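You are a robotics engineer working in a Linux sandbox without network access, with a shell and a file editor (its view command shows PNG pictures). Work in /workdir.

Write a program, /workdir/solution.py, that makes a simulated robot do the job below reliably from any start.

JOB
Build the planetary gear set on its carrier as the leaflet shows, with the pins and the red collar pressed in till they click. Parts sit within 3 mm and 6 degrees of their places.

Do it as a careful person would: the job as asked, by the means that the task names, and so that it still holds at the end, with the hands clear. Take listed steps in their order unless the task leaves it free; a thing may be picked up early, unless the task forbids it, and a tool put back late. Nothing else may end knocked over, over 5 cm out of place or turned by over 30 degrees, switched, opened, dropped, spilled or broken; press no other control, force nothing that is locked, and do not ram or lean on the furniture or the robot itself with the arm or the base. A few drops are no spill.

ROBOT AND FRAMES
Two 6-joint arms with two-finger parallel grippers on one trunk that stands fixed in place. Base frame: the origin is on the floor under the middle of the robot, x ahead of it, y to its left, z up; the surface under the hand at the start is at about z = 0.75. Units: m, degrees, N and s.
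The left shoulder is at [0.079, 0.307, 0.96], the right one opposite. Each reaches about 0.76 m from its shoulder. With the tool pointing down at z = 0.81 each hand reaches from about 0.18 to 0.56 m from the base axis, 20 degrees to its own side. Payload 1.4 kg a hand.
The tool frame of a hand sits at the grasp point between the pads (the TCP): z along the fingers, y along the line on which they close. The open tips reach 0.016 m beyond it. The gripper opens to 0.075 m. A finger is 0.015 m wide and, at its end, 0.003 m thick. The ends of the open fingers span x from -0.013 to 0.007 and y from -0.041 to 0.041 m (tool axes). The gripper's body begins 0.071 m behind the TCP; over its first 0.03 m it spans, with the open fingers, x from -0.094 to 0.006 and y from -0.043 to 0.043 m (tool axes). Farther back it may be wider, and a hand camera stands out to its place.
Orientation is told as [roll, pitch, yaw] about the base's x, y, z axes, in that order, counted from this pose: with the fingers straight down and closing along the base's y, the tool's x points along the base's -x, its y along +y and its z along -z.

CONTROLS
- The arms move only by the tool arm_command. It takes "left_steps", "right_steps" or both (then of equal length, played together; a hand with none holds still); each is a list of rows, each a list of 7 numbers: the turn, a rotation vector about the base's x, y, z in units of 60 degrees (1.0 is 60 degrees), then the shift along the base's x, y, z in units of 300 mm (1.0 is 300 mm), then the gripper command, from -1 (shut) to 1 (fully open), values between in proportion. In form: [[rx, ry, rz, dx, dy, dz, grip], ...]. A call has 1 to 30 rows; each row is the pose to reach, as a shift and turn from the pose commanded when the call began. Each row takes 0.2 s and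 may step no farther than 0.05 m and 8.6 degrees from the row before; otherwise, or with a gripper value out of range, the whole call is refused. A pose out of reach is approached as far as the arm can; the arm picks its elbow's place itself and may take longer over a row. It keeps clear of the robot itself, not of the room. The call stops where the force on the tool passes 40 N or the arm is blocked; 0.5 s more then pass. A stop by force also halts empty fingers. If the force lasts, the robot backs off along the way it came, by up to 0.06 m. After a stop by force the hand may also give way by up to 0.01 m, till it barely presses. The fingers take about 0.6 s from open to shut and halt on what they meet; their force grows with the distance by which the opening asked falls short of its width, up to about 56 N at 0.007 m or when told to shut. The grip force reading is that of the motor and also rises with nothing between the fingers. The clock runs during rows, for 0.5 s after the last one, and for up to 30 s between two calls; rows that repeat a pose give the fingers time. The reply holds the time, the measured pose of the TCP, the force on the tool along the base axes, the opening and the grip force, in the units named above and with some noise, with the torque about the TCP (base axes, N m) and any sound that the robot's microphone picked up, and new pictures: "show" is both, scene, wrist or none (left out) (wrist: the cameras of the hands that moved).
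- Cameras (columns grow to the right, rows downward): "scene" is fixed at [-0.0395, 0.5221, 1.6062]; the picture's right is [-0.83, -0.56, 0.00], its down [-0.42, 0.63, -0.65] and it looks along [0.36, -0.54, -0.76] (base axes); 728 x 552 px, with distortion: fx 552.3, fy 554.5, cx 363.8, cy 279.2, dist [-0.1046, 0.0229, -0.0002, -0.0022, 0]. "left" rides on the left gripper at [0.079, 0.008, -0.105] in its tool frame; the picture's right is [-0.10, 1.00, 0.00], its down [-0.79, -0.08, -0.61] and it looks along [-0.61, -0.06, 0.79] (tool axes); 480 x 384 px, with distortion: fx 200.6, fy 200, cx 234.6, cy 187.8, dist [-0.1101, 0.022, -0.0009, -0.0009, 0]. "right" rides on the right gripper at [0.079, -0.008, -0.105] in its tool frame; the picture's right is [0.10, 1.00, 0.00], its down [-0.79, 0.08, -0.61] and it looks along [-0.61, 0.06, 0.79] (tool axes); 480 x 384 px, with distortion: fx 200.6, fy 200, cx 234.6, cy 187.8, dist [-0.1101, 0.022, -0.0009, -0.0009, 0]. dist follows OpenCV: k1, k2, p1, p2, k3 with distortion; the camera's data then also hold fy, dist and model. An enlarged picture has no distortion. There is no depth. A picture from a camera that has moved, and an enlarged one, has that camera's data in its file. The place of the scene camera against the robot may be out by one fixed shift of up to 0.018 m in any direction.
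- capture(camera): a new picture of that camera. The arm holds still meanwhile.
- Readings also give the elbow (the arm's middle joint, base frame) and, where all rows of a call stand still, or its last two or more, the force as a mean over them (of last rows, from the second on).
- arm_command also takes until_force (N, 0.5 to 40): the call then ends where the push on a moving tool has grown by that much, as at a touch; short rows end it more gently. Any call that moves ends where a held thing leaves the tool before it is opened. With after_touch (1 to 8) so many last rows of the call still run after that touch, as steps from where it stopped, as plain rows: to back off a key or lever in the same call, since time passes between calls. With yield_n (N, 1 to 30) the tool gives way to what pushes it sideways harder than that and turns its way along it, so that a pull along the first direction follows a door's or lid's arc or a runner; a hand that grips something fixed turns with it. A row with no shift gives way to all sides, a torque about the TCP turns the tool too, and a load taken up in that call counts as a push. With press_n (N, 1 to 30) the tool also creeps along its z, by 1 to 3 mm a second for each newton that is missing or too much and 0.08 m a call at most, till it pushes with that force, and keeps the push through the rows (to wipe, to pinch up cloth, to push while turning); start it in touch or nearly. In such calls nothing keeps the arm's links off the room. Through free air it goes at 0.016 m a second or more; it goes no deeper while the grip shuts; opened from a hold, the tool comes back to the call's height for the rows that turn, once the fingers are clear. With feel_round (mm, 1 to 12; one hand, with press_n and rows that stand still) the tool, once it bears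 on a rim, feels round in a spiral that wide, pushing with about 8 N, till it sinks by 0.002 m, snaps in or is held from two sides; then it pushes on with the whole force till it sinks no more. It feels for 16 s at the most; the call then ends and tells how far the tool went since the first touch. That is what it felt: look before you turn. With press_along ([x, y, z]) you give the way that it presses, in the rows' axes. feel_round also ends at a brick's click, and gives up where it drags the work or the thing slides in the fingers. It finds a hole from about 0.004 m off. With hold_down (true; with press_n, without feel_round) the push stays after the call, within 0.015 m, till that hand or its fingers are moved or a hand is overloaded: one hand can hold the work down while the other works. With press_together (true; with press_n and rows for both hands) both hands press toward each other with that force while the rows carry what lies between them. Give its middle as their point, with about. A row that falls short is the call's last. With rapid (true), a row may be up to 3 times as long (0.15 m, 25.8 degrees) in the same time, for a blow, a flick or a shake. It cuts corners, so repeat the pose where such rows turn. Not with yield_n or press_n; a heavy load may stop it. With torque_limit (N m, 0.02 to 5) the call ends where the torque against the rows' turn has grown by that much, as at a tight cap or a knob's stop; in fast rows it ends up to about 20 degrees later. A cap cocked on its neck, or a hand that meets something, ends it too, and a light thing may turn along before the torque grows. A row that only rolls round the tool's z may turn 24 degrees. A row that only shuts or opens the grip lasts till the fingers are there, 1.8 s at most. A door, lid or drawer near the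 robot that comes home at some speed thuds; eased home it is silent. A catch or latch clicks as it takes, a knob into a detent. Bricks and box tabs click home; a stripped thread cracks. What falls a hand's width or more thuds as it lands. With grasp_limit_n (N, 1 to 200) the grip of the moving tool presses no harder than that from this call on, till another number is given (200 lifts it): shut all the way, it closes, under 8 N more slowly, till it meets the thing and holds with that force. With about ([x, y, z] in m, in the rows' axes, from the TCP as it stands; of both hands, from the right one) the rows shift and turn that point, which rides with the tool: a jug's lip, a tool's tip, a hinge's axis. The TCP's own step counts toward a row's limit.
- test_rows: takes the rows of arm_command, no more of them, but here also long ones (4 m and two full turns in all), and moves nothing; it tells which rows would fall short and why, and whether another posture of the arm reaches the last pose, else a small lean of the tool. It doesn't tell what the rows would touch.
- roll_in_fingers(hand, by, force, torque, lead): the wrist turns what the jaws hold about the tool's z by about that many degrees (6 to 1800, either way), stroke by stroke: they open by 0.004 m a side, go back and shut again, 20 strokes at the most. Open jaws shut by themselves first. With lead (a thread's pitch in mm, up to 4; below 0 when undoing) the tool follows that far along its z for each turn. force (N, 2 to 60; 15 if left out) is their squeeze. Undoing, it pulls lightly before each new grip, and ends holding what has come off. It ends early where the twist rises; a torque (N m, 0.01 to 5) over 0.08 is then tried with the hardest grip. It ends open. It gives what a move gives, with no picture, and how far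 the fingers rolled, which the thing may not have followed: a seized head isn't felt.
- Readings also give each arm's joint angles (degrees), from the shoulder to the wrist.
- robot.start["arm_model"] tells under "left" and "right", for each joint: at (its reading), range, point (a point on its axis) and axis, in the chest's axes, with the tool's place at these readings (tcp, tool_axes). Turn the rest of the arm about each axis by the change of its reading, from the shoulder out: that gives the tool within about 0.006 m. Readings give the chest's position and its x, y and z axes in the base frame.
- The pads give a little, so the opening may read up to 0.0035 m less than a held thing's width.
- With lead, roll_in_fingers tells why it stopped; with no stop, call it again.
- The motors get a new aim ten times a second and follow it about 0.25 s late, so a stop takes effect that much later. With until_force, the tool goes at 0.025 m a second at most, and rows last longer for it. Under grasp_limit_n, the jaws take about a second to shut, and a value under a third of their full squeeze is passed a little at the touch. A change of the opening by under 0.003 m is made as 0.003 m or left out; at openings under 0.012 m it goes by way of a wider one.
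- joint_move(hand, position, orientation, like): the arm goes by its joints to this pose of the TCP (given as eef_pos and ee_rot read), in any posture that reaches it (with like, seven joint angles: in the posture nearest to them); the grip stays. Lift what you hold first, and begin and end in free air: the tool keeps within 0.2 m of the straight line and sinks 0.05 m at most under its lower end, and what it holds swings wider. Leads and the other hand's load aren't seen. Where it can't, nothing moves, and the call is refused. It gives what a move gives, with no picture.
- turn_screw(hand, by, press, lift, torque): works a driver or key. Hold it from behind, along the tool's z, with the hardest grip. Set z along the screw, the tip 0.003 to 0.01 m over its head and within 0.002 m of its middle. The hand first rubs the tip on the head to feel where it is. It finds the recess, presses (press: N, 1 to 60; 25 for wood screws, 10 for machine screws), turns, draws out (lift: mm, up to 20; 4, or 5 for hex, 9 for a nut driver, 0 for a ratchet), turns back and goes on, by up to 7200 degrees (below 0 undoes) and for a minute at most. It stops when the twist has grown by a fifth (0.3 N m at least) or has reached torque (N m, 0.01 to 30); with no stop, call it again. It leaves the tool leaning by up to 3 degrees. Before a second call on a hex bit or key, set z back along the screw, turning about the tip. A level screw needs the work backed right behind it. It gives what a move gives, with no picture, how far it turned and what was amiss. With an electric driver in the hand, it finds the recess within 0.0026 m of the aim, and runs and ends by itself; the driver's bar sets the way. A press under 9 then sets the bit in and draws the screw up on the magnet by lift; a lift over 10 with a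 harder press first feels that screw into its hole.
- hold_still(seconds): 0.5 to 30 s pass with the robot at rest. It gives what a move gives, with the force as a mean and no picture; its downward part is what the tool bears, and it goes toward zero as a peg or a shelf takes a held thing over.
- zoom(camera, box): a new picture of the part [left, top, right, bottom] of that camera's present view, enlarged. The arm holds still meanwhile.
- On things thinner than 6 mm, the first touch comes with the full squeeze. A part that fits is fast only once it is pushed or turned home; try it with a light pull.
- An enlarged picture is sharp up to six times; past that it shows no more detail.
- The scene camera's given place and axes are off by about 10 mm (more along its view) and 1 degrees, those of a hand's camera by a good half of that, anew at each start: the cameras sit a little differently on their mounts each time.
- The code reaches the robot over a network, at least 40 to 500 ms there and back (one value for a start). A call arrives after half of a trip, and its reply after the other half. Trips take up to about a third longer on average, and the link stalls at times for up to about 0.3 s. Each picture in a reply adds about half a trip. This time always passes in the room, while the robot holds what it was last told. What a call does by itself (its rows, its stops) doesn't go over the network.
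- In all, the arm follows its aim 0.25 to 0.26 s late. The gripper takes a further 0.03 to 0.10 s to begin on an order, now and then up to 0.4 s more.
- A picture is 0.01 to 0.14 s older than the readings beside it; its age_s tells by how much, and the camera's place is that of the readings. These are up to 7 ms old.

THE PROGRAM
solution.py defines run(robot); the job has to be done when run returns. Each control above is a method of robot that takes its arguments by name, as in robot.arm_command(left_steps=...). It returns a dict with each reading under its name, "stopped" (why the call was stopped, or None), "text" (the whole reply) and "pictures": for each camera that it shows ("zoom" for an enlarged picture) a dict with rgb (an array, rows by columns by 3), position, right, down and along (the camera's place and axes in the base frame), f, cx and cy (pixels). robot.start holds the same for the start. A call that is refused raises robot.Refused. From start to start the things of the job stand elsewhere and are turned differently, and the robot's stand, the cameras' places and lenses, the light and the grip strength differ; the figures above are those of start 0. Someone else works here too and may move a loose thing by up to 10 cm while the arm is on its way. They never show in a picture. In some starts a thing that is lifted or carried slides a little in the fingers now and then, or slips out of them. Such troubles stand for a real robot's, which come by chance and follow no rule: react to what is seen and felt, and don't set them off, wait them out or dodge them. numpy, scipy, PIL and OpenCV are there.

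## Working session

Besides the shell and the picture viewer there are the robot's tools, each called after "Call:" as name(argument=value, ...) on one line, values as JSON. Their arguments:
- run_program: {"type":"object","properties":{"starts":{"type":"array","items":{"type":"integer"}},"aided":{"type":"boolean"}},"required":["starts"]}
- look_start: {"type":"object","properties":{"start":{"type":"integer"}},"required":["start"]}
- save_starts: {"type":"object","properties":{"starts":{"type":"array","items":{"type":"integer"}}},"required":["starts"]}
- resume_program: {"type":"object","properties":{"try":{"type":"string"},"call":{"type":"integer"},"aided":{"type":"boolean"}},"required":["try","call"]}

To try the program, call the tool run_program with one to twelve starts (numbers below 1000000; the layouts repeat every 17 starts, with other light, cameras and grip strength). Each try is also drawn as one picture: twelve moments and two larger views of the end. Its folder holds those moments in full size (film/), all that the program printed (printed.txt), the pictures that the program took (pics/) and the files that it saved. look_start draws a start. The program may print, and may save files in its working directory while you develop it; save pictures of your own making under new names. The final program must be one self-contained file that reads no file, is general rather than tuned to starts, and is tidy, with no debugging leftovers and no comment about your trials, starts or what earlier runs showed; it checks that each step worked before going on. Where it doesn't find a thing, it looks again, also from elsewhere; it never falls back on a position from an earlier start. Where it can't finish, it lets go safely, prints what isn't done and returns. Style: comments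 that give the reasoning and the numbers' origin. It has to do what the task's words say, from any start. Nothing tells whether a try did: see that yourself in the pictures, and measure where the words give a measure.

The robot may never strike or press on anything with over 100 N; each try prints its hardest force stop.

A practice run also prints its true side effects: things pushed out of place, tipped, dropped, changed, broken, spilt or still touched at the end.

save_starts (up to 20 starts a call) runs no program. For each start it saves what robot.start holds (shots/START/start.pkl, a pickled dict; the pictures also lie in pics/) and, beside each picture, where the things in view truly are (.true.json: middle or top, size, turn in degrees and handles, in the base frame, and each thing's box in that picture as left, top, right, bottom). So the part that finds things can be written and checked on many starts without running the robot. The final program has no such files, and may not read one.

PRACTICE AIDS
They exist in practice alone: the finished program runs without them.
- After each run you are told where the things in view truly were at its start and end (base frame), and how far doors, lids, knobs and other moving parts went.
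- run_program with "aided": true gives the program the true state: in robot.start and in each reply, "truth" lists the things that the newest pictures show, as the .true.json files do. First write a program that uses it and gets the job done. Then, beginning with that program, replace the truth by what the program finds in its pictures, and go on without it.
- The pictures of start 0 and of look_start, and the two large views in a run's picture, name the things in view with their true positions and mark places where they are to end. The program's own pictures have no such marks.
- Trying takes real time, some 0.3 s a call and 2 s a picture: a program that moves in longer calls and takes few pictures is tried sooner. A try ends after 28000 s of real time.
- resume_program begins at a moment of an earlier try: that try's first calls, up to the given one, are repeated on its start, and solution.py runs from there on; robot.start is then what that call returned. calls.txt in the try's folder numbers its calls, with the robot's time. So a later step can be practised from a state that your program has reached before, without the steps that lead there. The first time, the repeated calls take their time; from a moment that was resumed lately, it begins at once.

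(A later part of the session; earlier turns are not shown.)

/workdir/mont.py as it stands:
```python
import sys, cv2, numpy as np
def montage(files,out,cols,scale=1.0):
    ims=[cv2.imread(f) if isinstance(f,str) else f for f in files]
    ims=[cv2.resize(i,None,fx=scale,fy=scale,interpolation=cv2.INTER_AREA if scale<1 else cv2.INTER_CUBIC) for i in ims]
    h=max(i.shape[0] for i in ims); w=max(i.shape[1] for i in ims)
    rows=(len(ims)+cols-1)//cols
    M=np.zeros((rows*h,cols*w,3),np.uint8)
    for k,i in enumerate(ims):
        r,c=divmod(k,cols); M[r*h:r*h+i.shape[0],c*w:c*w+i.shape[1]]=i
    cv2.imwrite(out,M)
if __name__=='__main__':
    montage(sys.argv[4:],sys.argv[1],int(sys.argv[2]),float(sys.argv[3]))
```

```bash
cd /workdir && cat src/m8*.py d2.py dbg.py build.py lg mv.py
```

```text
# ------------------------------------------------------------------ handling

CORNER = np.array([6.0, 0.0, 16.0])         # lowest point of a finger that leans forward, tool axes
PADS = np.array([0.0, 0.0, 10.0])           # about where the pads bear on a part
HOVER = 36.0                                # from this far above, the camera sees a part in full


def grasps(part):
    """The ways to take a part, as its poses in tool axes, the widths between the fingers, and a
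    number that grasps share if they differ only by the part's symmetry."""
    shape, leans = part.shape, np.arange(5, 56, 5) * DEG
    width, ahead, depth = shape.hold
    if not part.lies:
        # A pad rests on two teeth of a gear, or between two arms of the star plate.
        count = shape.teeth[0] if shape.teeth else 4 if shape is STAR else 24
        sides = [-52, 52] if shape is RING else [0]     # the ring is taken by its wall
        yaw, lean, side = grid((np.arange(count) + 0.5) * 2 * np.pi / count, leans, sides)
        corner = shift(side[:, None] * Y + depth * Z - ahead * X)
        frame = np.eye(4) if part.stands else inv(part.pose) @ part.flipped()
        width, group = np.full_like(yaw, width), lean + side
    else:
        # Across its near end, so that the far end can be stood on; or from end to end.
        yaw, lean = grid(np.arange(4) * np.pi / 2, np.arange(7, 56, 3) * DEG)
        across = abs(np.cos(yaw)) > 0.5
        corner = shift(np.where(across, 5 - shape.height / 2, -2)[:, None] * X
                       - (shape.radius + 1) * Z)
        frame = inv(part.pose) @ upright(part.middle, np.arctan2(*part.pose[1::-1, 2]))
        width, group = np.where(across, width, shape.height), lean + 9 * yaw
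    tools = frame @ spin(2, yaw) @ corner @ spin(1, np.pi - lean) @ shift(-CORNER)
    return inv(tools), width, group


def attitudes(shape, in_hand):
    """The poses, over the origin, in which a part so held can be put on the bench."""
    x, y, z = in_hand[:3, 2]
    leans = wrap(np.arctan2(-x, -z) + np.arange(4) * np.pi / 2)
    for lean in [20 * DEG] if abs(y) > 0.7 else leans[abs(leans) < 60 * DEG]:
        pose = tool_pose(np.zeros(3), 0.0, lean) @ in_hand
        up = np.rint(pose[2, 2])
        if up < 1 and shape is not PIN:
            continue
        pose = twist(np.r_[0, 0, 0, np.cross(pose[:3, 2], up * Z)]) @ pose
        yield shift((shape.height / 2 if up else shape.radius) * Z - Part(shape, pose).middle) @ pose


class Handler(Worker):
    """A hand that takes parts and puts them down."""

    def strain(self, poses, opening, reliefs, extra=0.0):
        """How awkward it is to work at each tool pose; infinite where it is out of reach."""
        leeway = np.minimum(self.leeway(poses), self.leeway(shift(HOVER * Z) @ poses))
        # At a lean of 20 degrees the camera looks on well and a push hardly bends the wrist.
        lean, cant = np.arcsin(-poses[:, 2, 0]), np.arcsin(poses[:, 2, 1])
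        cost = ((lean - 20 * DEG) / (25 * DEG)) ** 2 + (cant / (10 * DEG)) ** 2 + extra
        cost += (self.joints(poses)[:, 5] / 2) ** 2 + 10 * DEG / np.maximum(leeway, 1e-3)
        cost += 20 * behind_platform(place_of(poses), place_of(poses @ self.mount()) + HOVER * Z)
        cost[leeway < 2.5 * DEG] = np.inf
        order = np.argsort(cost)
        cost[order[300:]] = np.inf
        best = order[np.isfinite(cost[order])]
        if len(best):
            hull = hand_hull(opening, self.mount())
            points = apply(poses[best], hull)
            points[:, hull[:, 2] < -30, 2] -= 6     # only the fingers may touch the bench
            for weight, above in zip((1.0, 0.2, 0.06), reliefs):
                cost[best] += weight * (-above(points).min(1) - 2).clip(0)
        return cost

    def best_goal(self, in_hand, width, goals_for, reliefs):
        """goals_for(hand, in_hand) gives the poses open to a part so held, and what they cost."""
        goals, extra = goals_for(self, in_hand)
        if not len(goals):
            return np.inf, np.eye(4)
        cost = self.strain(goals @ inv(in_hand), width + 8, reliefs, extra)
        return cost.min(), goals[cost.argmin()]

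    def plan(self, part, goals_for, reliefs):
        """The easiest grasp that also gets the part to one of the goals: cost, grasp, width."""
        in_hand, width, group = grasps(part)
        tools = part.pose @ inv(in_hand)
        cost = np.zeros(len(tools))
        for failed in part.failures:
            cost += 3 * np.exp(-norm(norm(tools[:, :3, :3] - failed[:3, :3])) / 0.6)
        for value in np.unique(width):
            same = width == value
            cost[same] = self.strain(tools[same], value + 14, reliefs, cost[same])
        best, done = (np.inf, None, None), set()
        for k in np.argsort(cost):
            if cost[k] < best[0] and group[k] not in done:
                done.add(group[k])
                total = cost[k] + self.best_goal(in_hand[k], width[k], goals_for, reliefs)[0]
                if total < best[0]:
                    best = total, in_hand[k], width[k]
        return best

    def sink(self, goal, heights):
        """Comes down through these heights above a pose, making up for the miss at each. Only a
        steady descent keeps the joints' friction steady. It stops where something holds it back
        with some 4 N. Gives the height reached."""
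        for k, height in enumerate(heights):
            stage = shift(height * Z) @ goal
            self.go(stage)
            lag = self.tool()[2, 3] - stage[2, 3]
            dbg.log('   sink', height, dbg.d6(stage, self.tool()), self.force, self.gap)  #D
            if self.stopped or (lag > 2 and self.force[2] + self.load > 3) or (k and lag > 8):
                break
            self.correct(stage)
        return height + lag

    def rise(self, height):
        self.go(shift(height * Z) @ self.tool())

    def spot(self, view, part, reach, beliefs):
        """Finds a loose part within reach of its last pose, and notes where it is now. A later,
        looser belief has to explain the picture clearly better than the first."""
        turns = np.array([0, -12, -6, 6, 12] if part.lies or part.shape is STAR else [0]) * DEG
        poses = upright(part.middle, turns) @ shift(-part.middle) @ part.pose
        fits = [locate(self.bench, view, part, poses, reach, belief) for belief in beliefs]
        merits = [fit.share - 0.08 * k if fit else 0 for k, fit in enumerate(fits)]
        fit = fits[np.argmax(merits)]
        dbg.show('spot', view, fit or dbg.LAST)  #D
        dbg.log('spot', part.shape.name, np.array(merits) * 10, fit and dbg.d6(part.pose, fit.pose), part.middle, dbg.truth(part.middle))  #D
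        if not fit:
            raise Missing('the %s is not where it was' % part.shape.name, part)
        part.pose = fit.pose

    def study(self, part):
        """Takes a close look at a part: from above, or aslant to see a pin's end."""
        shape, sides = part.shape, [Z]
        if shape is PIN:
            sides = unit(Z + (np.outer([1, -1], part.pose[:3, 2]) if part.lies
                              else 0.6 * heading(np.arange(12) * np.pi / 6)))
        view = self.inspect(part.middle, shape.size + 18, 150 + shape.size, part.doubts, sides)
        part.doubts += 1
        if not view:
            raise Trouble('the %s cannot be seen from near' % shape.name)
        self.spot(view, part, 14, [resting_belief(shape, 8), belief_of(15, 12)])
        if shape is PIN:
            end = socket_end(view, part.pose)
            if not end:
                raise Trouble('the ends of a pin could not be told apart')
            if end < 0:
                part.pose = part.flipped()
        part.studied_by, part.doubts = self.side, 0

    def home_in(self, part):
        """Looks at a part from between the fingers. This view may be flat, so it says little
        about the distance, and that stays as it was."""
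        view = self.look(part.middle, part.shape.size + 14)
        self.spot(view, part, 9, [belief_of([1.5, 1.5, 1], [1, 1, 5])])

    def measure(self, view, swings=(0,)):
        """Finds the held part in a picture, and notes how it sits in the fingers. It may have swung
        between the pads by about one of these angles (degrees)."""
        part, pads = self.held, view.tool @ shift(PADS)
        # The smaller a part, the less its apparent size tells about its distance.
        facing = upright(np.zeros(3), yaw_of(view.tool))
        belief = belief_of([part.shape.radius / 20, 1.5, 1.5], [3, 3, 8], facing)
        poses = pads @ spin(1, np.array(swings) * DEG) @ shift(-PADS) @ self.in_hand
        fits = [locate(self.bench, view, part, [pose], 8, belief) for pose in poses]
        fit = max(filter(None, fits), key=lambda fit: fit.agree.sum(), default=None)
        dbg.log('held', len(swings), fit and fit.support, fit and dbg.d6(view.tool @ self.in_hand, fit.pose), self.gap, dbg.truth(place_of(poses[0])))  #D
        if fit:
            self.in_hand = inv(view.tool) @ fit.pose
        part.pose = view.tool @ self.in_hand
        return fit

    def pick(self, part, in_hand, width):
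        dbg.log('PICK', self.side, part.shape.name, dbg.tp(part.pose @ inv(in_hand)))  #D
        self.opening, part.studied_by = width + 16, None
        part.failures.append(part.pose @ inv(in_hand))      # until it has worked
        self.travel(shift(HOVER * Z) @ part.pose @ inv(in_hand))
        for heights in ([HOVER, 27, 20, 15, 12], [9, 6, 4, 2, 0]):
            self.home_in(part)
            goal = part.pose @ inv(in_hand)
            height = self.sink(goal, heights)
            if height > heights[-1] + 6:
                raise Trouble('the fingers could not get down to the %s' % part.shape.name)
        if height > 1.5:
            self.sink(goal, [0, -1])
        self.grip(0)
        dbg.log('gripped', self.gap, dbg.d6(goal, self.tool()))  #D
        # The pads give, so the gap reads up to 3.5 mm less than the width.
        if not -5 < self.gap - width < 3:
            self.grip(width + 16)
            raise Trouble('the fingers missed the %s' % part.shape.name)
        self.held, self.held_gap, self.in_hand = part, self.gap, inv(self.tool()) @ part.pose
        self.rise(HOVER)
        dbg.log('lifted', self.gap, self.force, self.in_hand[:3, 3])  #D

    def carry(self, goals_for, reliefs, height):
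        """Brings the held part to this height above the easiest of the goals, and gives that goal.
        Where the part is then seen to have swung in the fingers, the goal is chosen anew."""
        part = self.held
        for _ in range(3):
            before = self.in_hand
            cost, goal = self.best_goal(before, self.gap, goals_for, reliefs)
            dbg.log('CARRY', cost, dbg.tp(goal @ inv(before)))  #D
            if cost == np.inf:
                raise Trouble('the %s cannot be put down as it is held' % part.shape.name)
            self.travel(shift(height * Z) @ goal @ inv(before))
            view = self.look(Part(part.shape, self.tool() @ before).middle, part.shape.size + 16)
            fit = self.measure(view) or self.measure(view, np.arange(-90, 91, 7.5))
            dbg.show('carry', view, fit or dbg.LAST)  #D
            if tilt_of(inv(before) @ self.in_hand) < 7 * DEG:
                break
        return goal

    def let_go(self, room):
        """Takes the strain off the arm, opens by this much and draws the hand up."""
        part = self.held
        part.pose = self.tool() @ self.in_hand
        self.held, self.in_hand, self.lead = None, np.eye(4), np.zeros(6)
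        self.go(self.tool())
        self.grip(self.gap + room)
        self.rise(HOVER)

    def set_down(self, goals_for, reliefs):
        part = self.held
        pose = self.carry(goals_for, reliefs, 30)
        heights = np.r_[26, 19, 13, 8, 4, 2:-11:-2]
        height = self.sink(pose @ inv(self.in_hand), heights)
        dbg.log('touched', height)  #D
        if height > 8:
            self.bench.clutter[norm(self.bench.spots - on_bench(place_of(pose))[:3, 3]) < 30] = LOW
            raise Trouble('something is in the way of the %s' % part.shape.name)
        self.let_go(24)
        part.pose, part.moves, part.failures = pose, part.moves + 1, []
def run(robot):
    job,S=dbg.begin(robot)
    try:
        if not S:
            job.carrier=survey(job.hands,job.bench)
            dbg.log('found',[len(job.bench.of_kind(s)) for s in SET],job.carrier.pose[:3,3])
            for h in job.hands: dbg.log(h.errors*np.r_[[57.3]*6,[1]*6,[57.3]*3,1,1,1])
            dbg.check('survey')
            if os.path.exists('/workdir/only_survey'): return
        job.build()
    except Exception as e:
        dbg.log(dbg.traceback.format_exc());print(type(e).__name__,e.args[:1])
import os
import pickle,numpy as np,cv2,time,glob,os,re,traceback
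G={};P=None;LAST=None
def fmt(a):
    if isinstance(a,np.ndarray): return '['+' '.join('%.1f'%x for x in a.ravel())+']'
    if isinstance(a,(float,np.floating)): return '%.2f'%a
    return str(a)
def log(*a):
    with open('log.txt','a') as f: f.write('%4d '%(P.n if P else 0)+' '.join(map(fmt,a))+'\n')
def d6(A,B):
    c=G['change'](A,B);c[3:]*=57.3;return c
def tp(T):
    return np.r_[T[:3,3],np.degrees(np.arctan2(-T[0,1],T[1,1])),np.degrees(np.arcsin(-T[2,0])),np.degrees(np.arcsin(T[2,1]))]
class Proxy:
    def __init__(s,robot): s.r=robot;s.n=0;s.start=robot.start;s.Refused=robot.Refused;s.last=robot.start;s.truth=None;s.ln=None
    def __getattr__(s,name):
        f=getattr(s.r,name)
        def call(**k):
            s.n+=1;r=f(**k)
            if 'time_s' in r: s.last=r;s.ln=s.n
            if r.get('truth'): s.truth=r['truth']
            if r.get('stopped'): log('STOPPED',re.sub(r'stopped in row|; the commanded.*','',r['stopped']))
            for l in r.get('text','').split('\n'):
                if re.search('sound|click|thud|heard|left the|short|slip',l,re.I): log('TEXT',l[:200])
            return r
        return call
def truth(near,r=30):
    if not P.truth: return ''
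    t=min(P.truth,key=lambda t:np.linalg.norm(np.array(t['centre'])*1000-near))
    return '%s %s yaw %s tilt %s'%(t['name'],fmt(np.array(t['centre'])*1000),t.get('yaw'),t.get('tilt'))
def show(tag,view,*fits):
    s=1.5;im=cv2.resize(view.lens['rgb'][...,::-1],None,fx=s,fy=s,interpolation=cv2.INTER_CUBIC)
    for f in fits:
        if f is None or not len(f.edges): continue
        for a,u in zip(f.agree,(view.pixels(G['apply'](f.pose,f.edges[:,:3]))+.5)*s-.5):
            if abs(u).max()<1e4: cv2.circle(im,(int(u[0]*16),int(u[1]*16)),17,(0,255,0) if a>.3 else (0,0,255),-1,cv2.LINE_AA,4)
    if not os.path.exists('maps.pkl') and JOB[0].carrier: pickle.dump(state(JOB[0]),open('maps.pkl','wb'))
    cv2.putText(im,'%d %s'%(P.n,tag),(4,22),0,.8,(0,255,255),2);os.makedirs('d',exist_ok=True)
    cv2.imwrite('d/%04d_%s.jpg'%(P.n,tag.replace(' ','_')),im,[cv2.IMWRITE_JPEG_QUALITY,90])
    pickle.dump((view.hand.side,view.q,view.gap,view.lens,view.target,{**state(JOB[0],False),'truth':P.truth}),open('d/%04d.pkl'%P.n,'wb'))
JOB=[None]
HK=('errors','q','aim','lead','opening','gap','in_hand')
def state(job,maps=True):
    b=job.bench;parts=[{**vars(p),'shape':p.shape.name} for p in b.parts]
    return dict(parts=parts,maps={k:getattr(b,k) for k in('clutter','bare','paper','seen')} if maps else {},
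        hands=[{**{k:np.copy(v) if isinstance(v,np.ndarray) else v for k,v in vars(h).items() if k not in('robot','chain','bench','lens','held')},'held':b.parts.index(h.held) if h.held in b.parts else None} for h in job.hands])
def restore(job,S,G):
    sh={v.name:v for v in G.values() if isinstance(v,G['Shape'])};b=job.bench;b.parts=[]
    for d in S['parts']:
        p=G['Part'](sh[d['shape']],d['pose']);vars(p).update({k:v for k,v in d.items() if k!='shape'});b.parts.append(p)
    vars(b).update(S['maps'])
    for h,d in zip(job.hands,S['hands']):
        vars(h).update(d);h.held=None if d['held'] is None else b.parts[d['held']]
        if h.held is None: h.in_hand=np.eye(4)
    job.carrier=b.parts[0] if b.parts else None
def key(r): return '%.1f'%r['time_s']
def check(tag):
    if P.ln!=P.n or tag!='survey': return
    pickle.dump(dict(n=P.n,start=P.start,**state(JOB[0])),open('ck_%04d_t%s_%s.pkl'%(P.n,key(P.last),tag.replace(' ','_')),'wb'));log('CHECKPOINT',tag,key(P.last))
def begin(robot):
    global P
    P=Proxy(robot);S=None
    if robot.start['time_s']>0:
        st=re.search(r'start(\d+)',os.getcwd()).group(1);t=robot.start['time_s']
        F=sorted(glob.glob('/workdir/runs/*_start%s*/ck_*.pkl'%st),key=os.path.getmtime,reverse=True)
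        f=min(F,key=lambda f:abs(float(re.search(r'_t([\d.]+)_',f).group(1))-t));S=pickle.load(open(f,'rb'));P.start=S['start'];P.n=S['n'];log('resumed',f,t)
    job=G['Job'](P);JOB[0]=job;pickle.dump(P.start,open('start.pkl','wb'))
    if S: restore(job,S,G)
    return job,S
def attach(g): G.update(g)
def rec(*a):
    with open('rec.pkl','ab') as f: pickle.dump((P.n,)+a,f)
def skip(name): return os.path.exists('/workdir/skip') and name in open('/workdir/skip').read().split(',')
import sys,glob,re
# python3 build.py [driver.py] [--final]
args=[a for a in sys.argv[1:] if not a.startswith('--')]
src=''.join(open(f).read() for f in sorted(glob.glob('/workdir/src/m*.py')))
clean=''.join(l for l in src.splitlines(True) if not l.rstrip().endswith('#D'))
open('/workdir/lib.py','w').write(clean)
if '--final' in sys.argv: src=clean
else:
    src+='\n\nimport sys; sys.path.insert(0,"/workdir"); import dbg\n'
    for a in args: src+=open(a).read()
    src+='\ndbg.attach(globals())\n'
open('/workdir/solution.py','w').write(src)
compile(src,'solution.py','exec')
#!/bin/bash
# lg run [from] [to] [grep -v pattern]
awk -v a=${2:-0} -v b=${3:-99999} '{n=$1+0; if (n==0) n=last; last=n; if (n>=a && n<=b) print}' runs/$1*/log.txt | grep -v -E "${4:-^$}" | cut -c1-170
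import sys,glob,os,cv2
from mont import montage
# mv.py run from to [cols] [scale] [tag]
r,a,b=sys.argv[1],int(sys.argv[2]),int(sys.argv[3]);tag=sys.argv[6] if len(sys.argv)>6 else ''
F=[f for f in sorted(glob.glob(f'runs/{r}*/d/*{tag}*.jpg')) if a<=int(os.path.basename(f)[:4])<=b]
if os.path.exists('v/a.png'): os.remove('v/a.png')
montage(F,'v/a.png',min(len(F),int(sys.argv[4]) if len(sys.argv)>4 else 4),float(sys.argv[5]) if len(sys.argv)>5 else .55)
```

```bash
cd /workdir && ./lg 026_start2 0 9999 'sink|travel|options|held|carrier|push|lifted|gripped|socket|CARRY' | head -120
```

```text
  97 found [1, 1, 1, 1, 4, 1, 4] [467.2 -79.1 782.0]
  97 [0.3 -0.2 0.5 -1.3 0.1 0.1 1.9 1.6 -0.5 2.7 4.2 -5.5 -0.5 0.3 -0.1 -0.6 -0.0 -0.6]
  97 [-0.2 -0.4 0.5 -2.2 -0.1 1.4 -1.9 -1.6 -1.2 0.7 -4.5 3.2 -0.5 0.5 0.1 -0.3 -0.1 -0.6]
  97 CHECKPOINT survey 275.5
 100 spot pin [9.3 8.5] [-0.8 -2.1 1.4 0.8 0.0 0.1] [472.9 64.8 754.4] pinion pin [466.0 62.0 756.0] yaw 90.0 tilt 90
 100 PICK left pin [472.0 83.8 764.0 -89.7 49.0 0.0]
 102 spot pin [7.7] [1.3 2.1 -0.5 -0.4 -0.0 0.3] [472.1 62.7 756.0] pinion pin [466.0 62.0 756.0] yaw 90.0 tilt 90
 108 spot pin [7.6] [-0.3 -0.4 -0.4 -0.1 -0.0 -0.1] [473.3 64.8 755.4] pinion pin [466.0 62.0 756.0] yaw 90.0 tilt 90
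 127 touched 1.85
 132 spot pin [7.1 6.2] [5.7 1.1 -0.3 -0.2 0.2 -0.0] [460.0 100.0 768.0] pinion pin [459.0 100.0 768.0] yaw -141.0 tilt 0
 132 TROUBLE the ends of a pin could not be told apart
 136 spot pin [8.7 8.0] [-0.8 0.2 0.3 0.2 -0.4 0.0] [465.8 101.2 767.7] pinion pin [459.0 100.0 768.0] yaw -141.0 tilt 0
 136 PICK left pin [459.4 103.6 783.0 -22.5 25.2 0.1]
 138 spot pin [8.4] [-0.3 -0.9 -0.2 -0.3 -0.3 -0.0] [464.9 101.4 768.0] pinion pin [459.0 100.0 768.0] yaw -141.0 tilt 0
 144 spot pin [8.9] [0.3 -0.1 -0.4 -0.0 -0.1 0.0] [464.4 100.6 767.8] pinion pin [459.0 100.0 768.0] yaw -141.0 tilt 0
 153 INSERT pin [-35.0 0.0 -8.0]
 168 reached 6.32 entry 8
 170 TEXT heard: snap
 172 miss [-0.4 -1.1 0.2] [-1.0 1.0 0.1] pinion pin [425.0 -80.0 792.0] yaw -143.0 tilt 2
 176 SEATED 0.84 [-0.0 0.0 0.4 0.4 0.9 -0.0] pinion pin [425.0 -80.0 792.0] yaw -143.0 tilt 2
 178 spot pin [7.7 6.8] [1.3 -2.1 0.4 0.8 0.8 0.2] [400.0 79.9 755.7] pinion pin [396.0 77.0 756.0] yaw -47.0 tilt 90
 182 spot pin [9.4 8.6] [2.0 1.6 0.7 -1.0 -1.0 0.2] [401.2 77.8 756.5] pinion pin [396.0 77.0 756.0] yaw -47.0 tilt 90
 182 PICK right pin [401.5 77.7 767.8 43.1 22.0 -0.0]
 184 spot pin [10.0] [-1.1 0.5 -0.4 0.0 0.0 -0.3] [403.3 79.4 757.7] pinion pin [396.0 77.0 756.0] yaw -47.0 tilt 90
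 190 spot pin [9.2] [1.8 1.9 -2.3 0.6 0.5 1.0] [402.1 79.8 757.3] pinion pin [396.0 77.0 756.0] yaw -47.0 tilt 90
 212 touched -2.47
 217 spot pin [9.1 8.1] [-4.0 -2.7 0.2 -0.4 0.8 -1.0] [480.0 -200.0 756.0] pinion pin [470.0 -203.0 756.0] yaw -61.0 tilt 90
 217 PICK right pin [457.3 -212.6 764.5 28.7 49.0 -0.0]
 219 spot pin [8.5] [0.4 -0.6 -0.2 0.2 -0.4 0.0] [475.9 -202.4 756.5] pinion pin [470.0 -203.0 756.0] yaw -61.0 tilt 90
 225 spot pin [8.9] [0.6 0.6 -0.7 0.0 -0.1 0.1] [476.3 -203.0 756.1] pinion pin [470.0 -203.0 756.0] yaw -61.0 tilt 90
 245 touched 0.34
 250 spot pin [8.1 7.5] [5.2 -2.5 0.3 0.1 0.1 0.0] [380.0 -220.0 768.0] pinion pin [378.0 -223.0 768.0] yaw 69.0 tilt 0
 250 PICK right pin [381.0 -222.9 783.4 5.0 19.9 0.1]
 252 spot pin [8.5] [-0.7 0.2 0.0 -0.2 -0.2 0.0] [385.3 -222.5 768.3] pinion pin [378.0 -223.0 768.0] yaw 69.0 tilt 0
 258 spot pin [8.7] [-0.0 -0.1 -0.1 -0.0 -0.2 0.0] [384.5 -222.3 768.3] pinion pin [378.0 -223.0 768.0] yaw 69.0 tilt 0
 267 INSERT pin [35.0 0.0 -8.0]
 282 reached 6.32 entry 8
 284 TEXT heard: snap
 286 miss [-0.5 -0.2 -0.1] [-0.1 0.6 0.2] pinion pin [495.0 -79.0 792.0] yaw 86.0 tilt 1
 290 SEATED 0.86 [-0.0 0.1 0.3 -0.1 0.1 -0.0] pinion pin [495.0 -79.0 792.0] yaw 86.0 tilt 1
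 293 spot pin [10.0 8.8] [0.9 -0.9 0.1 1.5 -1.5 0.2] [409.8 30.7 753.9] pinion pin [403.0 28.0 756.0] yaw -136.0 tilt 90
 293 PICK left pin [396.6 16.3 763.5 43.9 43.0 -0.0]
 295 spot pin [8.9] [-0.4 -0.5 1.4 -1.2 1.2 -0.1] [410.7 29.8 754.7] pinion pin [403.0 28.0 756.0] yaw -136.0 tilt 90
 301 spot pin [7.8] [-0.3 -1.0 0.3 -0.1 0.1 0.0] [410.2 29.4 756.6] pinion pin [403.0 28.0 756.0] yaw -136.0 tilt 90
 319 touched 3.91
 324 spot pin [8.0 7.2] [4.2 -2.6 0.0 -0.4 0.3 -0.0] [440.0 80.0 768.0] pinion pin [438.0 77.0 768.0] yaw -128.0 tilt 0
 324 PICK left pin [439.0 79.9 783.1 -22.7 24.9 -0.5]
 326 spot pin [7.7] [-0.1 -0.3 -0.2 0.2 -0.5 0.1] [444.3 77.5 768.0] pinion pin [438.0 77.0 768.0] yaw -128.0 tilt 0
 332 spot pin [8.6] [-0.1 -0.2 -0.3 -0.0 -0.1 0.0] [444.1 77.2 767.8] pinion pin [438.0 77.0 768.0] yaw -128.0 tilt 0
 341 INSERT pin [0.0 35.0 -8.0]
 355 reached 5.85 entry 8
 357 TEXT heard: snap
 359 miss [0.1 -0.4 0.1] [0.6 0.4 0.2] pinion pin [460.0 -45.0 792.0] yaw -172.0 tilt 1
 363 SEATED 0.74 [-0.1 0.1 0.5 -0.1 -0.2 0.0] pinion pin [460.0 -45.0 792.0] yaw -172.0 tilt 1
 368 spot pin [0.0 0.0] None [399.2 -137.5 756.0] pinion pin [425.0 -80.0 792.0] yaw -143.0 tilt 1
 368 TROUBLE the pin is not where it was
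 371 FOUND pin [365.9 -205.9 754.4] pinion pin [359.0 -206.0 756.0] yaw -146.0 tilt 90
 376 spot pin [9.5 8.7] [-1.2 -0.8 4.6 0.1 0.1 0.2] [365.9 -205.9 754.4] pinion pin [359.0 -206.0 756.0] yaw -146.0 tilt 90
 376 PICK left pin [353.3 -189.8 767.4 -56.3 46.0 -0.0]
 378 spot pin [7.2] [0.2 0.6 0.7 -0.1 -0.1 0.2] [364.6 -206.7 759.0] pinion pin [359.0 -206.0 756.0] yaw -146.0 tilt 90
 384 spot pin [7.1] [-0.2 -0.4 -0.4 -0.2 -0.1 -0.0] [364.8 -206.1 759.7] pinion pin [359.0 -206.0 756.0] yaw -146.0 tilt 90
 406 touched -1.51
 413 spot pin [8.6 7.6] [-2.2 -0.9 0.5 0.3 0.3 0.0] [440.0 40.0 768.0] pinion pin [431.0 37.0 768.0] yaw -37.0 tilt 0
 413 PICK right pin [433.4 35.4 783.5 37.4 24.9 0.4]
 415 spot pin [8.3] [-0.0 0.1 0.3 0.1 -0.2 -0.0] [437.9 39.0 768.5] pinion pin [431.0 37.0 768.0] yaw -37.0 tilt 0
 421 spot pin [8.7] [-0.5 0.1 -0.2 -0.0 -0.0 -0.0] [437.8 39.0 768.7] pinion pin [431.0 37.0 768.0] yaw -37.0 tilt 0
 430 INSERT pin [0.0 -35.0 -8.0]
 443 reached 8.18 entry 8
 450 miss [2.6 0.3 8.4] [1.8 -0.3 -0.3] pinion pin [463.0 -115.0 800.0] yaw -8.0 tilt 0
 451 FEEL [[0.0001, -0.0003, -0.0003]]
 458 miss [4.1 0.7 8.2] [2.0 -1.9 -0.2] pinion pin [464.0 -114.0 800.0] yaw -8.0 tilt 2
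 462 INSERT pin [0.0 -35.0 -8.0]
 477 reached 5.47 entry 8
 479 TEXT heard: snap
 481 miss [0.1 0.1 -0.1] [0.4 -0.6 0.3] pinion pin [460.0 -115.0 792.0] yaw -53.0 tilt 0
 485 SEATED 0.84 [0.0 -0.1 0.2 -0.1 -0.6 0.0] pinion pin [460.0 -115.0 792.0] yaw -53.0 tilt 0
 487 spot bearing [10.0 9.2] [0.6 0.7 -0.0 4.8 -6.4 0.1] [310.8 -136.9 763.7] needle thrust bearing [305.0 -138.0 764.0] yaw -90.0 tilt 0
 491 spot bearing [10.0 9.2] [0.3 -2.4 0.6 -2.1 1.5 -0.1] [311.2 -136.4 763.6] needle thrust bearing [305.0 -138.0 764.0] yaw -90.0 tilt 0
 491 PICK left bearing [312.0 -128.1 775.7 -97.6 42.5 4.6]
 494 spot bearing [9.6] [-0.4 -1.7 1.9 -2.5 5.1 -1.7] [311.5 -138.7 764.3] needle thrust bearing [305.0 -138.0 764.0] yaw -90.0 tilt 0
 500 spot bearing [10.0] [0.3 -0.0 -0.3 0.3 0.5 -0.2] [311.3 -140.3 766.2] needle thrust bearing [305.0 -138.0 764.0] yaw -90.0 tilt 0
 509 INSERT bearing [0.0 0.0 0.0]
 526 reached 24.67 entry 35 lowest 1.87
 527 miss [2.6 -2.4 21.6] [-0.3 -0.0 -0.4] needle thrust bearing [463.0 -80.0 810.0] yaw -79.0 tilt 0
 528 FEEL [[-0.0017, -0.0003, -0.0238]]
 529 miss [-0.3 -2.7 -2.2] [-1.2 1.5 -1.1] needle thrust bearing [461.0 -81.0 786.0] yaw -79.0 tilt 2
 533 SEATED 0.59 [0.3 -0.0 32.4 4.8 -0.4 -0.0] needle thrust bearing [461.0 -81.0 784.0] yaw -79.0 tilt 0
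 533 TROUBLE the bearing is stuck above its seat
 538 TROUBLE the bearing is not where it was
 612 TROUBLE a bearing cannot be found
 665 TROUBLE a bearing cannot be found
 719 TROUBLE a bearing cannot be found
 771 TROUBLE a bearing cannot be found
 823 TROUBLE a bearing cannot be found
 877 TROUBLE a bearing cannot be found
 929 TROUBLE a bearing cannot be found
 929 Traceback (most recent call last):
  File "solution.py", line 1731, in run
    job.build()
    ~~~~~~~~~^^
  File "solution.py", line 1709, in build
    self.advance(step)
    ~~~~~~~~~~~~^^^^^^
  File "solution.py", line 1638, in advance
    return self.hunt(step.shape)
           ~~~~~~~~~^^^^^^^^^^^^
  File "solution.py", line 1683, in hunt
    raise Trouble('a %s cannot be found' % shape.name)
<run_path>.Trouble: a bearing cannot be found
```

```bash
cd /workdir && python3 mv.py 026_start2 527 540 3 0.5; ./lg 026_start6 380 1100 'sink|travel|options|held|carrier|push|lifted|gripped|socket|CARRY|spot pin ' | head -110
```

```text
 383 SEATED 0.91 [0.0 -0.1 0.3 1.0 0.2 -0.0] pinion pin [510.0 -15.0 792.0] yaw -33.0 tilt 0
 387 PICK left pin [578.7 335.3 764.6 -38.7 25.0 -0.0]
 415 touched -2.29
 420 PICK left pin [518.8 148.8 764.3 -27.2 40.0 0.0]
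 449 touched 0.62
 454 PICK left pin [536.9 138.9 783.5 -14.9 24.5 1.0]
 471 INSERT pin [0.0 35.0 -8.0]
 483 reached 9.63 entry 8
 485 TEXT heard: snap
 487 miss [-2.2 0.7 1.7] [-0.2 0.2 -0.1] pinion pin [511.0 55.0 792.0] yaw 87.0 tilt 3
 491 SEATED 0.69 [0.0 0.1 1.1 -0.4 1.1 0.0] pinion pin [511.0 55.0 792.0] yaw 88.0 tilt 3
 494 TROUBLE the ends of a pin could not be told apart
 498 TROUBLE the ends of a pin could not be told apart
 502 PICK left pin [628.0 302.3 762.4 -9.8 31.0 0.0]
 531 touched -1.60
 536 PICK left pin [522.3 150.7 764.1 -28.8 40.0 -0.0]
 564 touched 0.61
 569 PICK left pin [536.7 139.3 783.4 -23.5 24.2 1.0]
 586 INSERT pin [35.0 0.0 -8.0]
 601 reached 6.97 entry 8
 603 TEXT heard: snap
 605 miss [-1.9 0.5 1.3] [0.5 0.5 0.1] pinion pin [546.0 19.0 792.0] yaw 118.0 tilt 3
 609 SEATED 0.84 [-0.1 0.2 1.5 0.1 -0.7 -0.0] pinion pin [546.0 19.0 792.0] yaw 118.0 tilt 3
 612 spot bearing [10.0 9.2] [2.3 2.6 -1.0 3.3 -1.8 0.0] [340.4 -45.0 764.8] needle thrust bearing [345.0 -41.0 764.0] yaw -85.0 tilt 0
 612 PICK right bearing [338.0 -46.0 776.1 36.8 27.1 -0.1]
 615 spot bearing [9.9] [0.5 1.1 0.7 -1.1 1.1 -0.3] [342.6 -42.5 763.8] needle thrust bearing [345.0 -41.0 764.0] yaw -85.0 tilt 0
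 621 spot bearing [10.0] [-0.2 -0.2 -0.1 0.1 0.1 0.0] [343.2 -41.4 764.5] needle thrust bearing [345.0 -41.0 764.0] yaw -85.0 tilt 0
 631 INSERT bearing [0.0 0.0 0.0]
 652 reached 8.01 entry 35 lowest 7.11
 653 miss [-0.2 0.0 8.3] [-0.3 0.5 0.5] needle thrust bearing [509.0 20.0 792.0] yaw -25.0 tilt 1
 657 SEATED 0.85 [0.0 -0.3 0.1 0.3 0.7 -0.0] needle thrust bearing [510.0 20.0 784.0] yaw -25.0 tilt 0
 659 spot centre gear [9.7 8.9] [3.5 2.8 0.3 0.1 0.3 0.1] [313.3 -293.9 761.0] centre gear [320.0 -289.0 761.0] yaw -180.0 tilt 0
 659 PICK right centre gear [313.1 -285.5 771.5 -55.8 19.7 -0.5]
 661 spot centre gear [9.0] [0.3 -1.1 -0.3 -0.3 -0.2 0.0] [316.9 -291.1 761.3] centre gear [320.0 -289.0 761.0] yaw -180.0 tilt 0
 667 spot centre gear [9.1] [0.8 0.3 -0.3 -0.2 -0.2 0.1] [317.2 -292.2 761.0] centre gear [320.0 -289.0 761.0] yaw -180.0 tilt 0
 676 INSERT centre gear [0.0 0.0 4.0]
 697 reached 3.93 entry 31 lowest 3.21
 698 miss [0.3 0.2 4.3] [0.2 -0.4 -0.5] centre gear [510.0 20.0 802.0] yaw -89.0 tilt 1
 702 SEATED 0.72 [-0.0 -0.3 0.0 0.2 -0.6 -1.0] centre gear [510.0 20.0 797.0] yaw -89.0 tilt 0
 707 phase 0.52 24.51
 710 spot pinion [9.7 8.9] [1.3 -2.0 0.1 0.2 -0.3 0.4] [474.5 326.9 760.6] planet pinion [478.0 329.0 760.0] yaw -138.0 tilt 0
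 710 PICK left pinion [469.0 323.4 774.7 11.5 20.4 0.2]
 712 spot pinion [9.6] [-0.7 1.3 -1.0 0.3 0.6 -0.2] [475.8 324.8 760.6] planet pinion [478.0 329.0 760.0] yaw -138.0 tilt 0
 718 spot pinion [8.8] [0.5 -0.2 -0.7 0.0 0.2 0.3] [475.2 326.1 759.6] planet pinion [478.0 329.0 760.0] yaw -138.0 tilt 0
 727 INSERT pinion [-35.0 0.0 0.0]
 749 reached 0.98 entry 28 lowest -2.00
 750 miss [-0.7 0.3 1.2] [-0.3 -0.5 -0.2] planet pinion [475.0 20.0 792.0] yaw -152.0 tilt 0
 754 SEATED 0.94 [-0.1 0.2 0.9 -0.3 -1.0 -2.5] planet pinion [475.0 20.0 792.0] yaw -152.0 tilt 0
 757 phase 0.59 28.64
 757 phase 0.08 17.78
 759 spot pinion [9.6 8.8] [0.5 -2.5 0.1 0.1 -0.3 -0.1] [476.5 174.3 760.4] planet pinion [480.0 175.0 760.0] yaw 30.0 tilt 0
 759 PICK left pinion [469.8 175.8 774.6 -30.1 24.7 0.4]
 761 spot pinion [9.1] [-1.2 1.0 -0.5 -0.1 0.2 0.0] [477.0 171.7 760.5] planet pinion [480.0 175.0 760.0] yaw 30.0 tilt 0
 767 spot pinion [9.5] [-0.3 0.0 -0.1 -0.2 -0.1 0.0] [475.8 172.7 760.0] planet pinion [480.0 175.0 760.0] yaw 30.0 tilt 0
 776 INSERT pinion [0.0 35.0 0.0]
 789 reached 28.53 entry 28 lowest -2.00
 790 miss [-2.2 -0.5 29.3] [-0.4 -0.2 -2.1] planet pinion [507.0 52.0 820.0] yaw -36.0 tilt 0
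 791 FEEL [[-0.0001, -0.0004, -0.0003]]
 792 miss [-1.7 -1.9 29.1] [-2.0 -2.1 -2.9] planet pinion [508.0 51.0 820.0] yaw -36.0 tilt 3
 796 INSERT pinion [0.0 35.0 0.0]
 818 reached 0.23 entry 28 lowest -2.00
 819 miss [-0.3 1.8 1.1] [-0.4 -0.5 0.1] planet pinion [510.0 55.0 792.0] yaw -32.0 tilt 0
 823 SEATED None None planet pinion [510.0 55.0 792.0] yaw -32.0 tilt 0
 826 SEATED 0.87 [0.1 -0.4 9.2 1.7 1.3 -2.2] planet pinion [510.0 55.0 792.0] yaw -32.0 tilt 0
 826 TROUBLE the pinion is stuck above its seat
 828 spot pinion [9.5 6.9] [0.0 2.0 -0.4 -0.1 0.4 4.5] [508.5 50.6 801.2] planet pinion [510.0 55.0 792.0] yaw -32.0 tilt 0
 828 PICK left pinion [509.1 62.1 814.9 -90.3 28.5 -1.9]
 830 spot pinion [0.0] None [508.6 52.7 800.8] planet pinion [510.0 55.0 792.0] yaw -32.0 tilt 0
 830 TROUBLE the pinion is not where it was
 902 TROUBLE a pinion cannot be found
 904 spot pinion [9.6 9.0] [0.2 -0.2 1.3 0.5 0.4 -0.1] [320.2 388.4 760.4] planet pinion [324.0 390.0 760.0] yaw 81.0 tilt 0
 904 PICK left pinion [315.3 381.5 775.7 50.7 25.4 0.6]
 906 spot pinion [9.9] [2.1 0.3 0.1 0.1 0.1 0.2] [320.5 388.1 761.7] planet pinion [324.0 390.0 760.0] yaw 81.0 tilt 0
 912 spot pinion [9.8] [0.7 0.3 -0.5 0.0 0.1 -0.0] [322.5 388.4 761.8] planet pinion [324.0 390.0 760.0] yaw 81.0 tilt 0
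 922 INSERT pinion [0.0 35.0 0.0]
 940 reached 18.90 entry 28 lowest -2.00
 941 miss [-0.9 -0.0 20.1] [-0.3 -0.8 0.2] planet pinion [509.0 55.0 812.0] yaw -62.0 tilt 1
 942 FEEL [[0.0004, -0.0002, 0.0]]
 943 miss [-0.4 -0.8 20.2] [-1.5 -1.6 -0.3] planet pinion [510.0 55.0 812.0] yaw -63.0 tilt 2
 947 INSERT pinion [0.0 35.0 0.0]
 964 reached 19.49 entry 28 lowest -2.00
 965 miss [-1.1 0.7 20.2] [-0.5 -0.3 -0.3] planet pinion [509.0 55.0 812.0] yaw -63.0 tilt 0
 966 FEEL [[0.0007, -0.0002, 0.0002]]
 967 miss [-0.2 -0.2 20.6] [-1.9 -1.2 -0.4] planet pinion [510.0 55.0 812.0] yaw -63.0 tilt 2
 971 INSERT pinion [0.0 35.0 0.0]
 985 reached 27.47 entry 28 lowest -2.00
 986 miss [-0.5 -2.3 28.1] [-0.3 -1.0 -0.1] planet pinion [509.0 52.0 820.0] yaw -63.0 tilt 1
 987 FEEL [[0.0001, 0.0, -0.0002]]
 988 miss [0.2 -2.8 28.1] [-1.3 -2.4 0.0] planet pinion [510.0 52.0 820.0] yaw -63.0 tilt 2
 989 TROUBLE the pinion does not go in
1002 touched -1.15
1008 spot pinion [9.6 8.8] [1.8 -0.2 0.3 0.1 -0.2 -0.0] [480.0 140.0 760.0] planet pinion [484.0 143.0 760.0] yaw 16.0 tilt 0
1008 PICK left pinion [473.7 141.9 774.3 -14.9 25.2 0.1]
1010 spot pinion [8.9] [-1.5 0.8 -0.6 0.2 0.3 0.0] [481.8 139.8 760.3] planet pinion [484.0 143.0 760.0] yaw 16.0 tilt 0
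1016 spot pinion [9.3] [-0.8 -0.2 -0.2 -0.0 0.1 0.0] [480.3 140.5 759.8] planet pinion [484.0 143.0 760.0] yaw 16.0 tilt 0
1025 INSERT pinion [0.0 35.0 0.0]
1038 reached 28.21 entry 28 lowest -2.00
1039 miss [-2.3 -1.5 28.6] [-0.5 -0.0 -0.5] planet pinion [508.0 52.0 820.0] yaw -62.0 tilt 0
1040 FEEL [[0.0, 0.0, -0.0003]]
1041 miss [-1.1 -2.8 28.8] [-3.4 -2.8 -2.3] planet pinion [508.0 51.0 820.0] yaw -62.0 tilt 4
1045 INSERT pinion [0.0 35.0 0.0]
1063 reached 19.31 entry 28 lowest -2.00
1064 miss [-0.5 0.9 20.6] [-0.7 -0.7 -0.1] planet pinion [509.0 55.0 812.0] yaw -60.0 tilt 1
1065 FEEL [[0.0005, 0.0, 0.0]]
1066 miss [-0.1 -0.7 20.1] [-2.4 -1.3 -0.5] planet pinion [510.0 55.0 812.0] yaw -60.0 tilt 2
1070 INSERT pinion [0.0 35.0 0.0]
1084 reached 27.81 entry 28 lowest -2.00
1085 miss [0.1 -2.2 28.2] [-0.4 -1.0 -0.2] planet pinion [510.0 52.0 820.0] yaw -60.0 tilt 1
1086 FEEL [[0.0006, 0.0, -0.0003]]
1087 miss [0.9 -3.0 28.1] [-1.8 -2.2 -0.9] planet pinion [511.0 52.0 820.0] yaw -61.0 tilt 2
```

View /workdir/v/a.png

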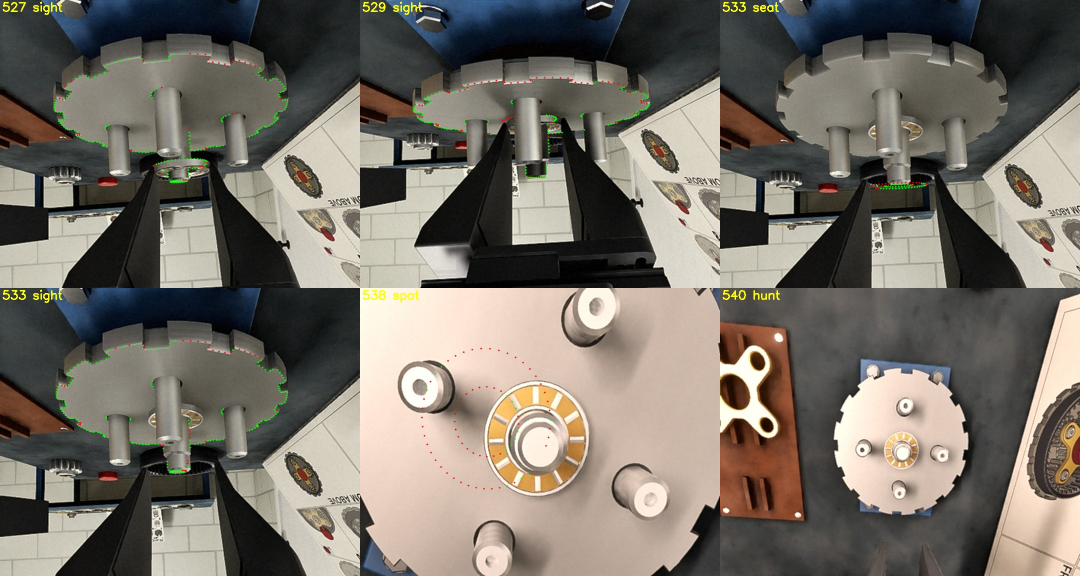

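```bash
cd /workdir && python3 mv.py 026_start6 819 831 4 0.5; ./lg 026_start6 812 831 'sink|options'
```

```text
 818 reached 0.23 entry 28 lowest -2.00
 819 held 1 None None 31.90 planet pinion [510.0 55.0 792.0] yaw -32.0 tilt 0
 819 carrier 0.62 156 [-1.7 0.9 -2.1 -0.3 0.7 -0.3]
 819 miss [-0.3 1.8 1.1] [-0.4 -0.5 0.1] planet pinion [510.0 55.0 792.0] yaw -32.0 tilt 0
 823 carrier 0.73 176 [-1.6 -0.3 -1.4 -0.4 0.5 -0.4]
 823 SEATED None None planet pinion [510.0 55.0 792.0] yaw -32.0 tilt 0
 824    travel left [0.6 -0.2 -2.1 -0.4 -0.0 0.7] [-0.1 1.3 -0.6]
 826 carrier 0.96 225 [-0.7 -1.0 0.3 -0.2 0.5 -0.6]
 826 SEATED 0.87 [0.1 -0.4 9.2 1.7 1.3 -2.2] planet pinion [510.0 55.0 792.0] yaw -32.0 tilt 0
 826 TROUBLE the pinion is stuck above its seat
 827    travel left [-2.0 -4.0 -1.9 -0.0 -0.1 -0.5] [1.5 -0.9 -0.4]
 828 spot pinion [9.5 6.9] [0.0 2.0 -0.4 -0.1 0.4 4.5] [508.5 50.6 801.2] planet pinion [510.0 55.0 792.0] yaw -32.0 tilt 0
 828 PICK left pinion [509.1 62.1 814.9 -90.3 28.5 -1.9]
 829    travel left [-2.1 -3.6 2.2 0.7 -0.5 -0.3] [-0.9 -0.5 -0.9]
 830 spot pinion [0.0] None [508.6 52.7 800.8] planet pinion [510.0 55.0 792.0] yaw -32.0 tilt 0
 830 TROUBLE the pinion is not where it was
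```

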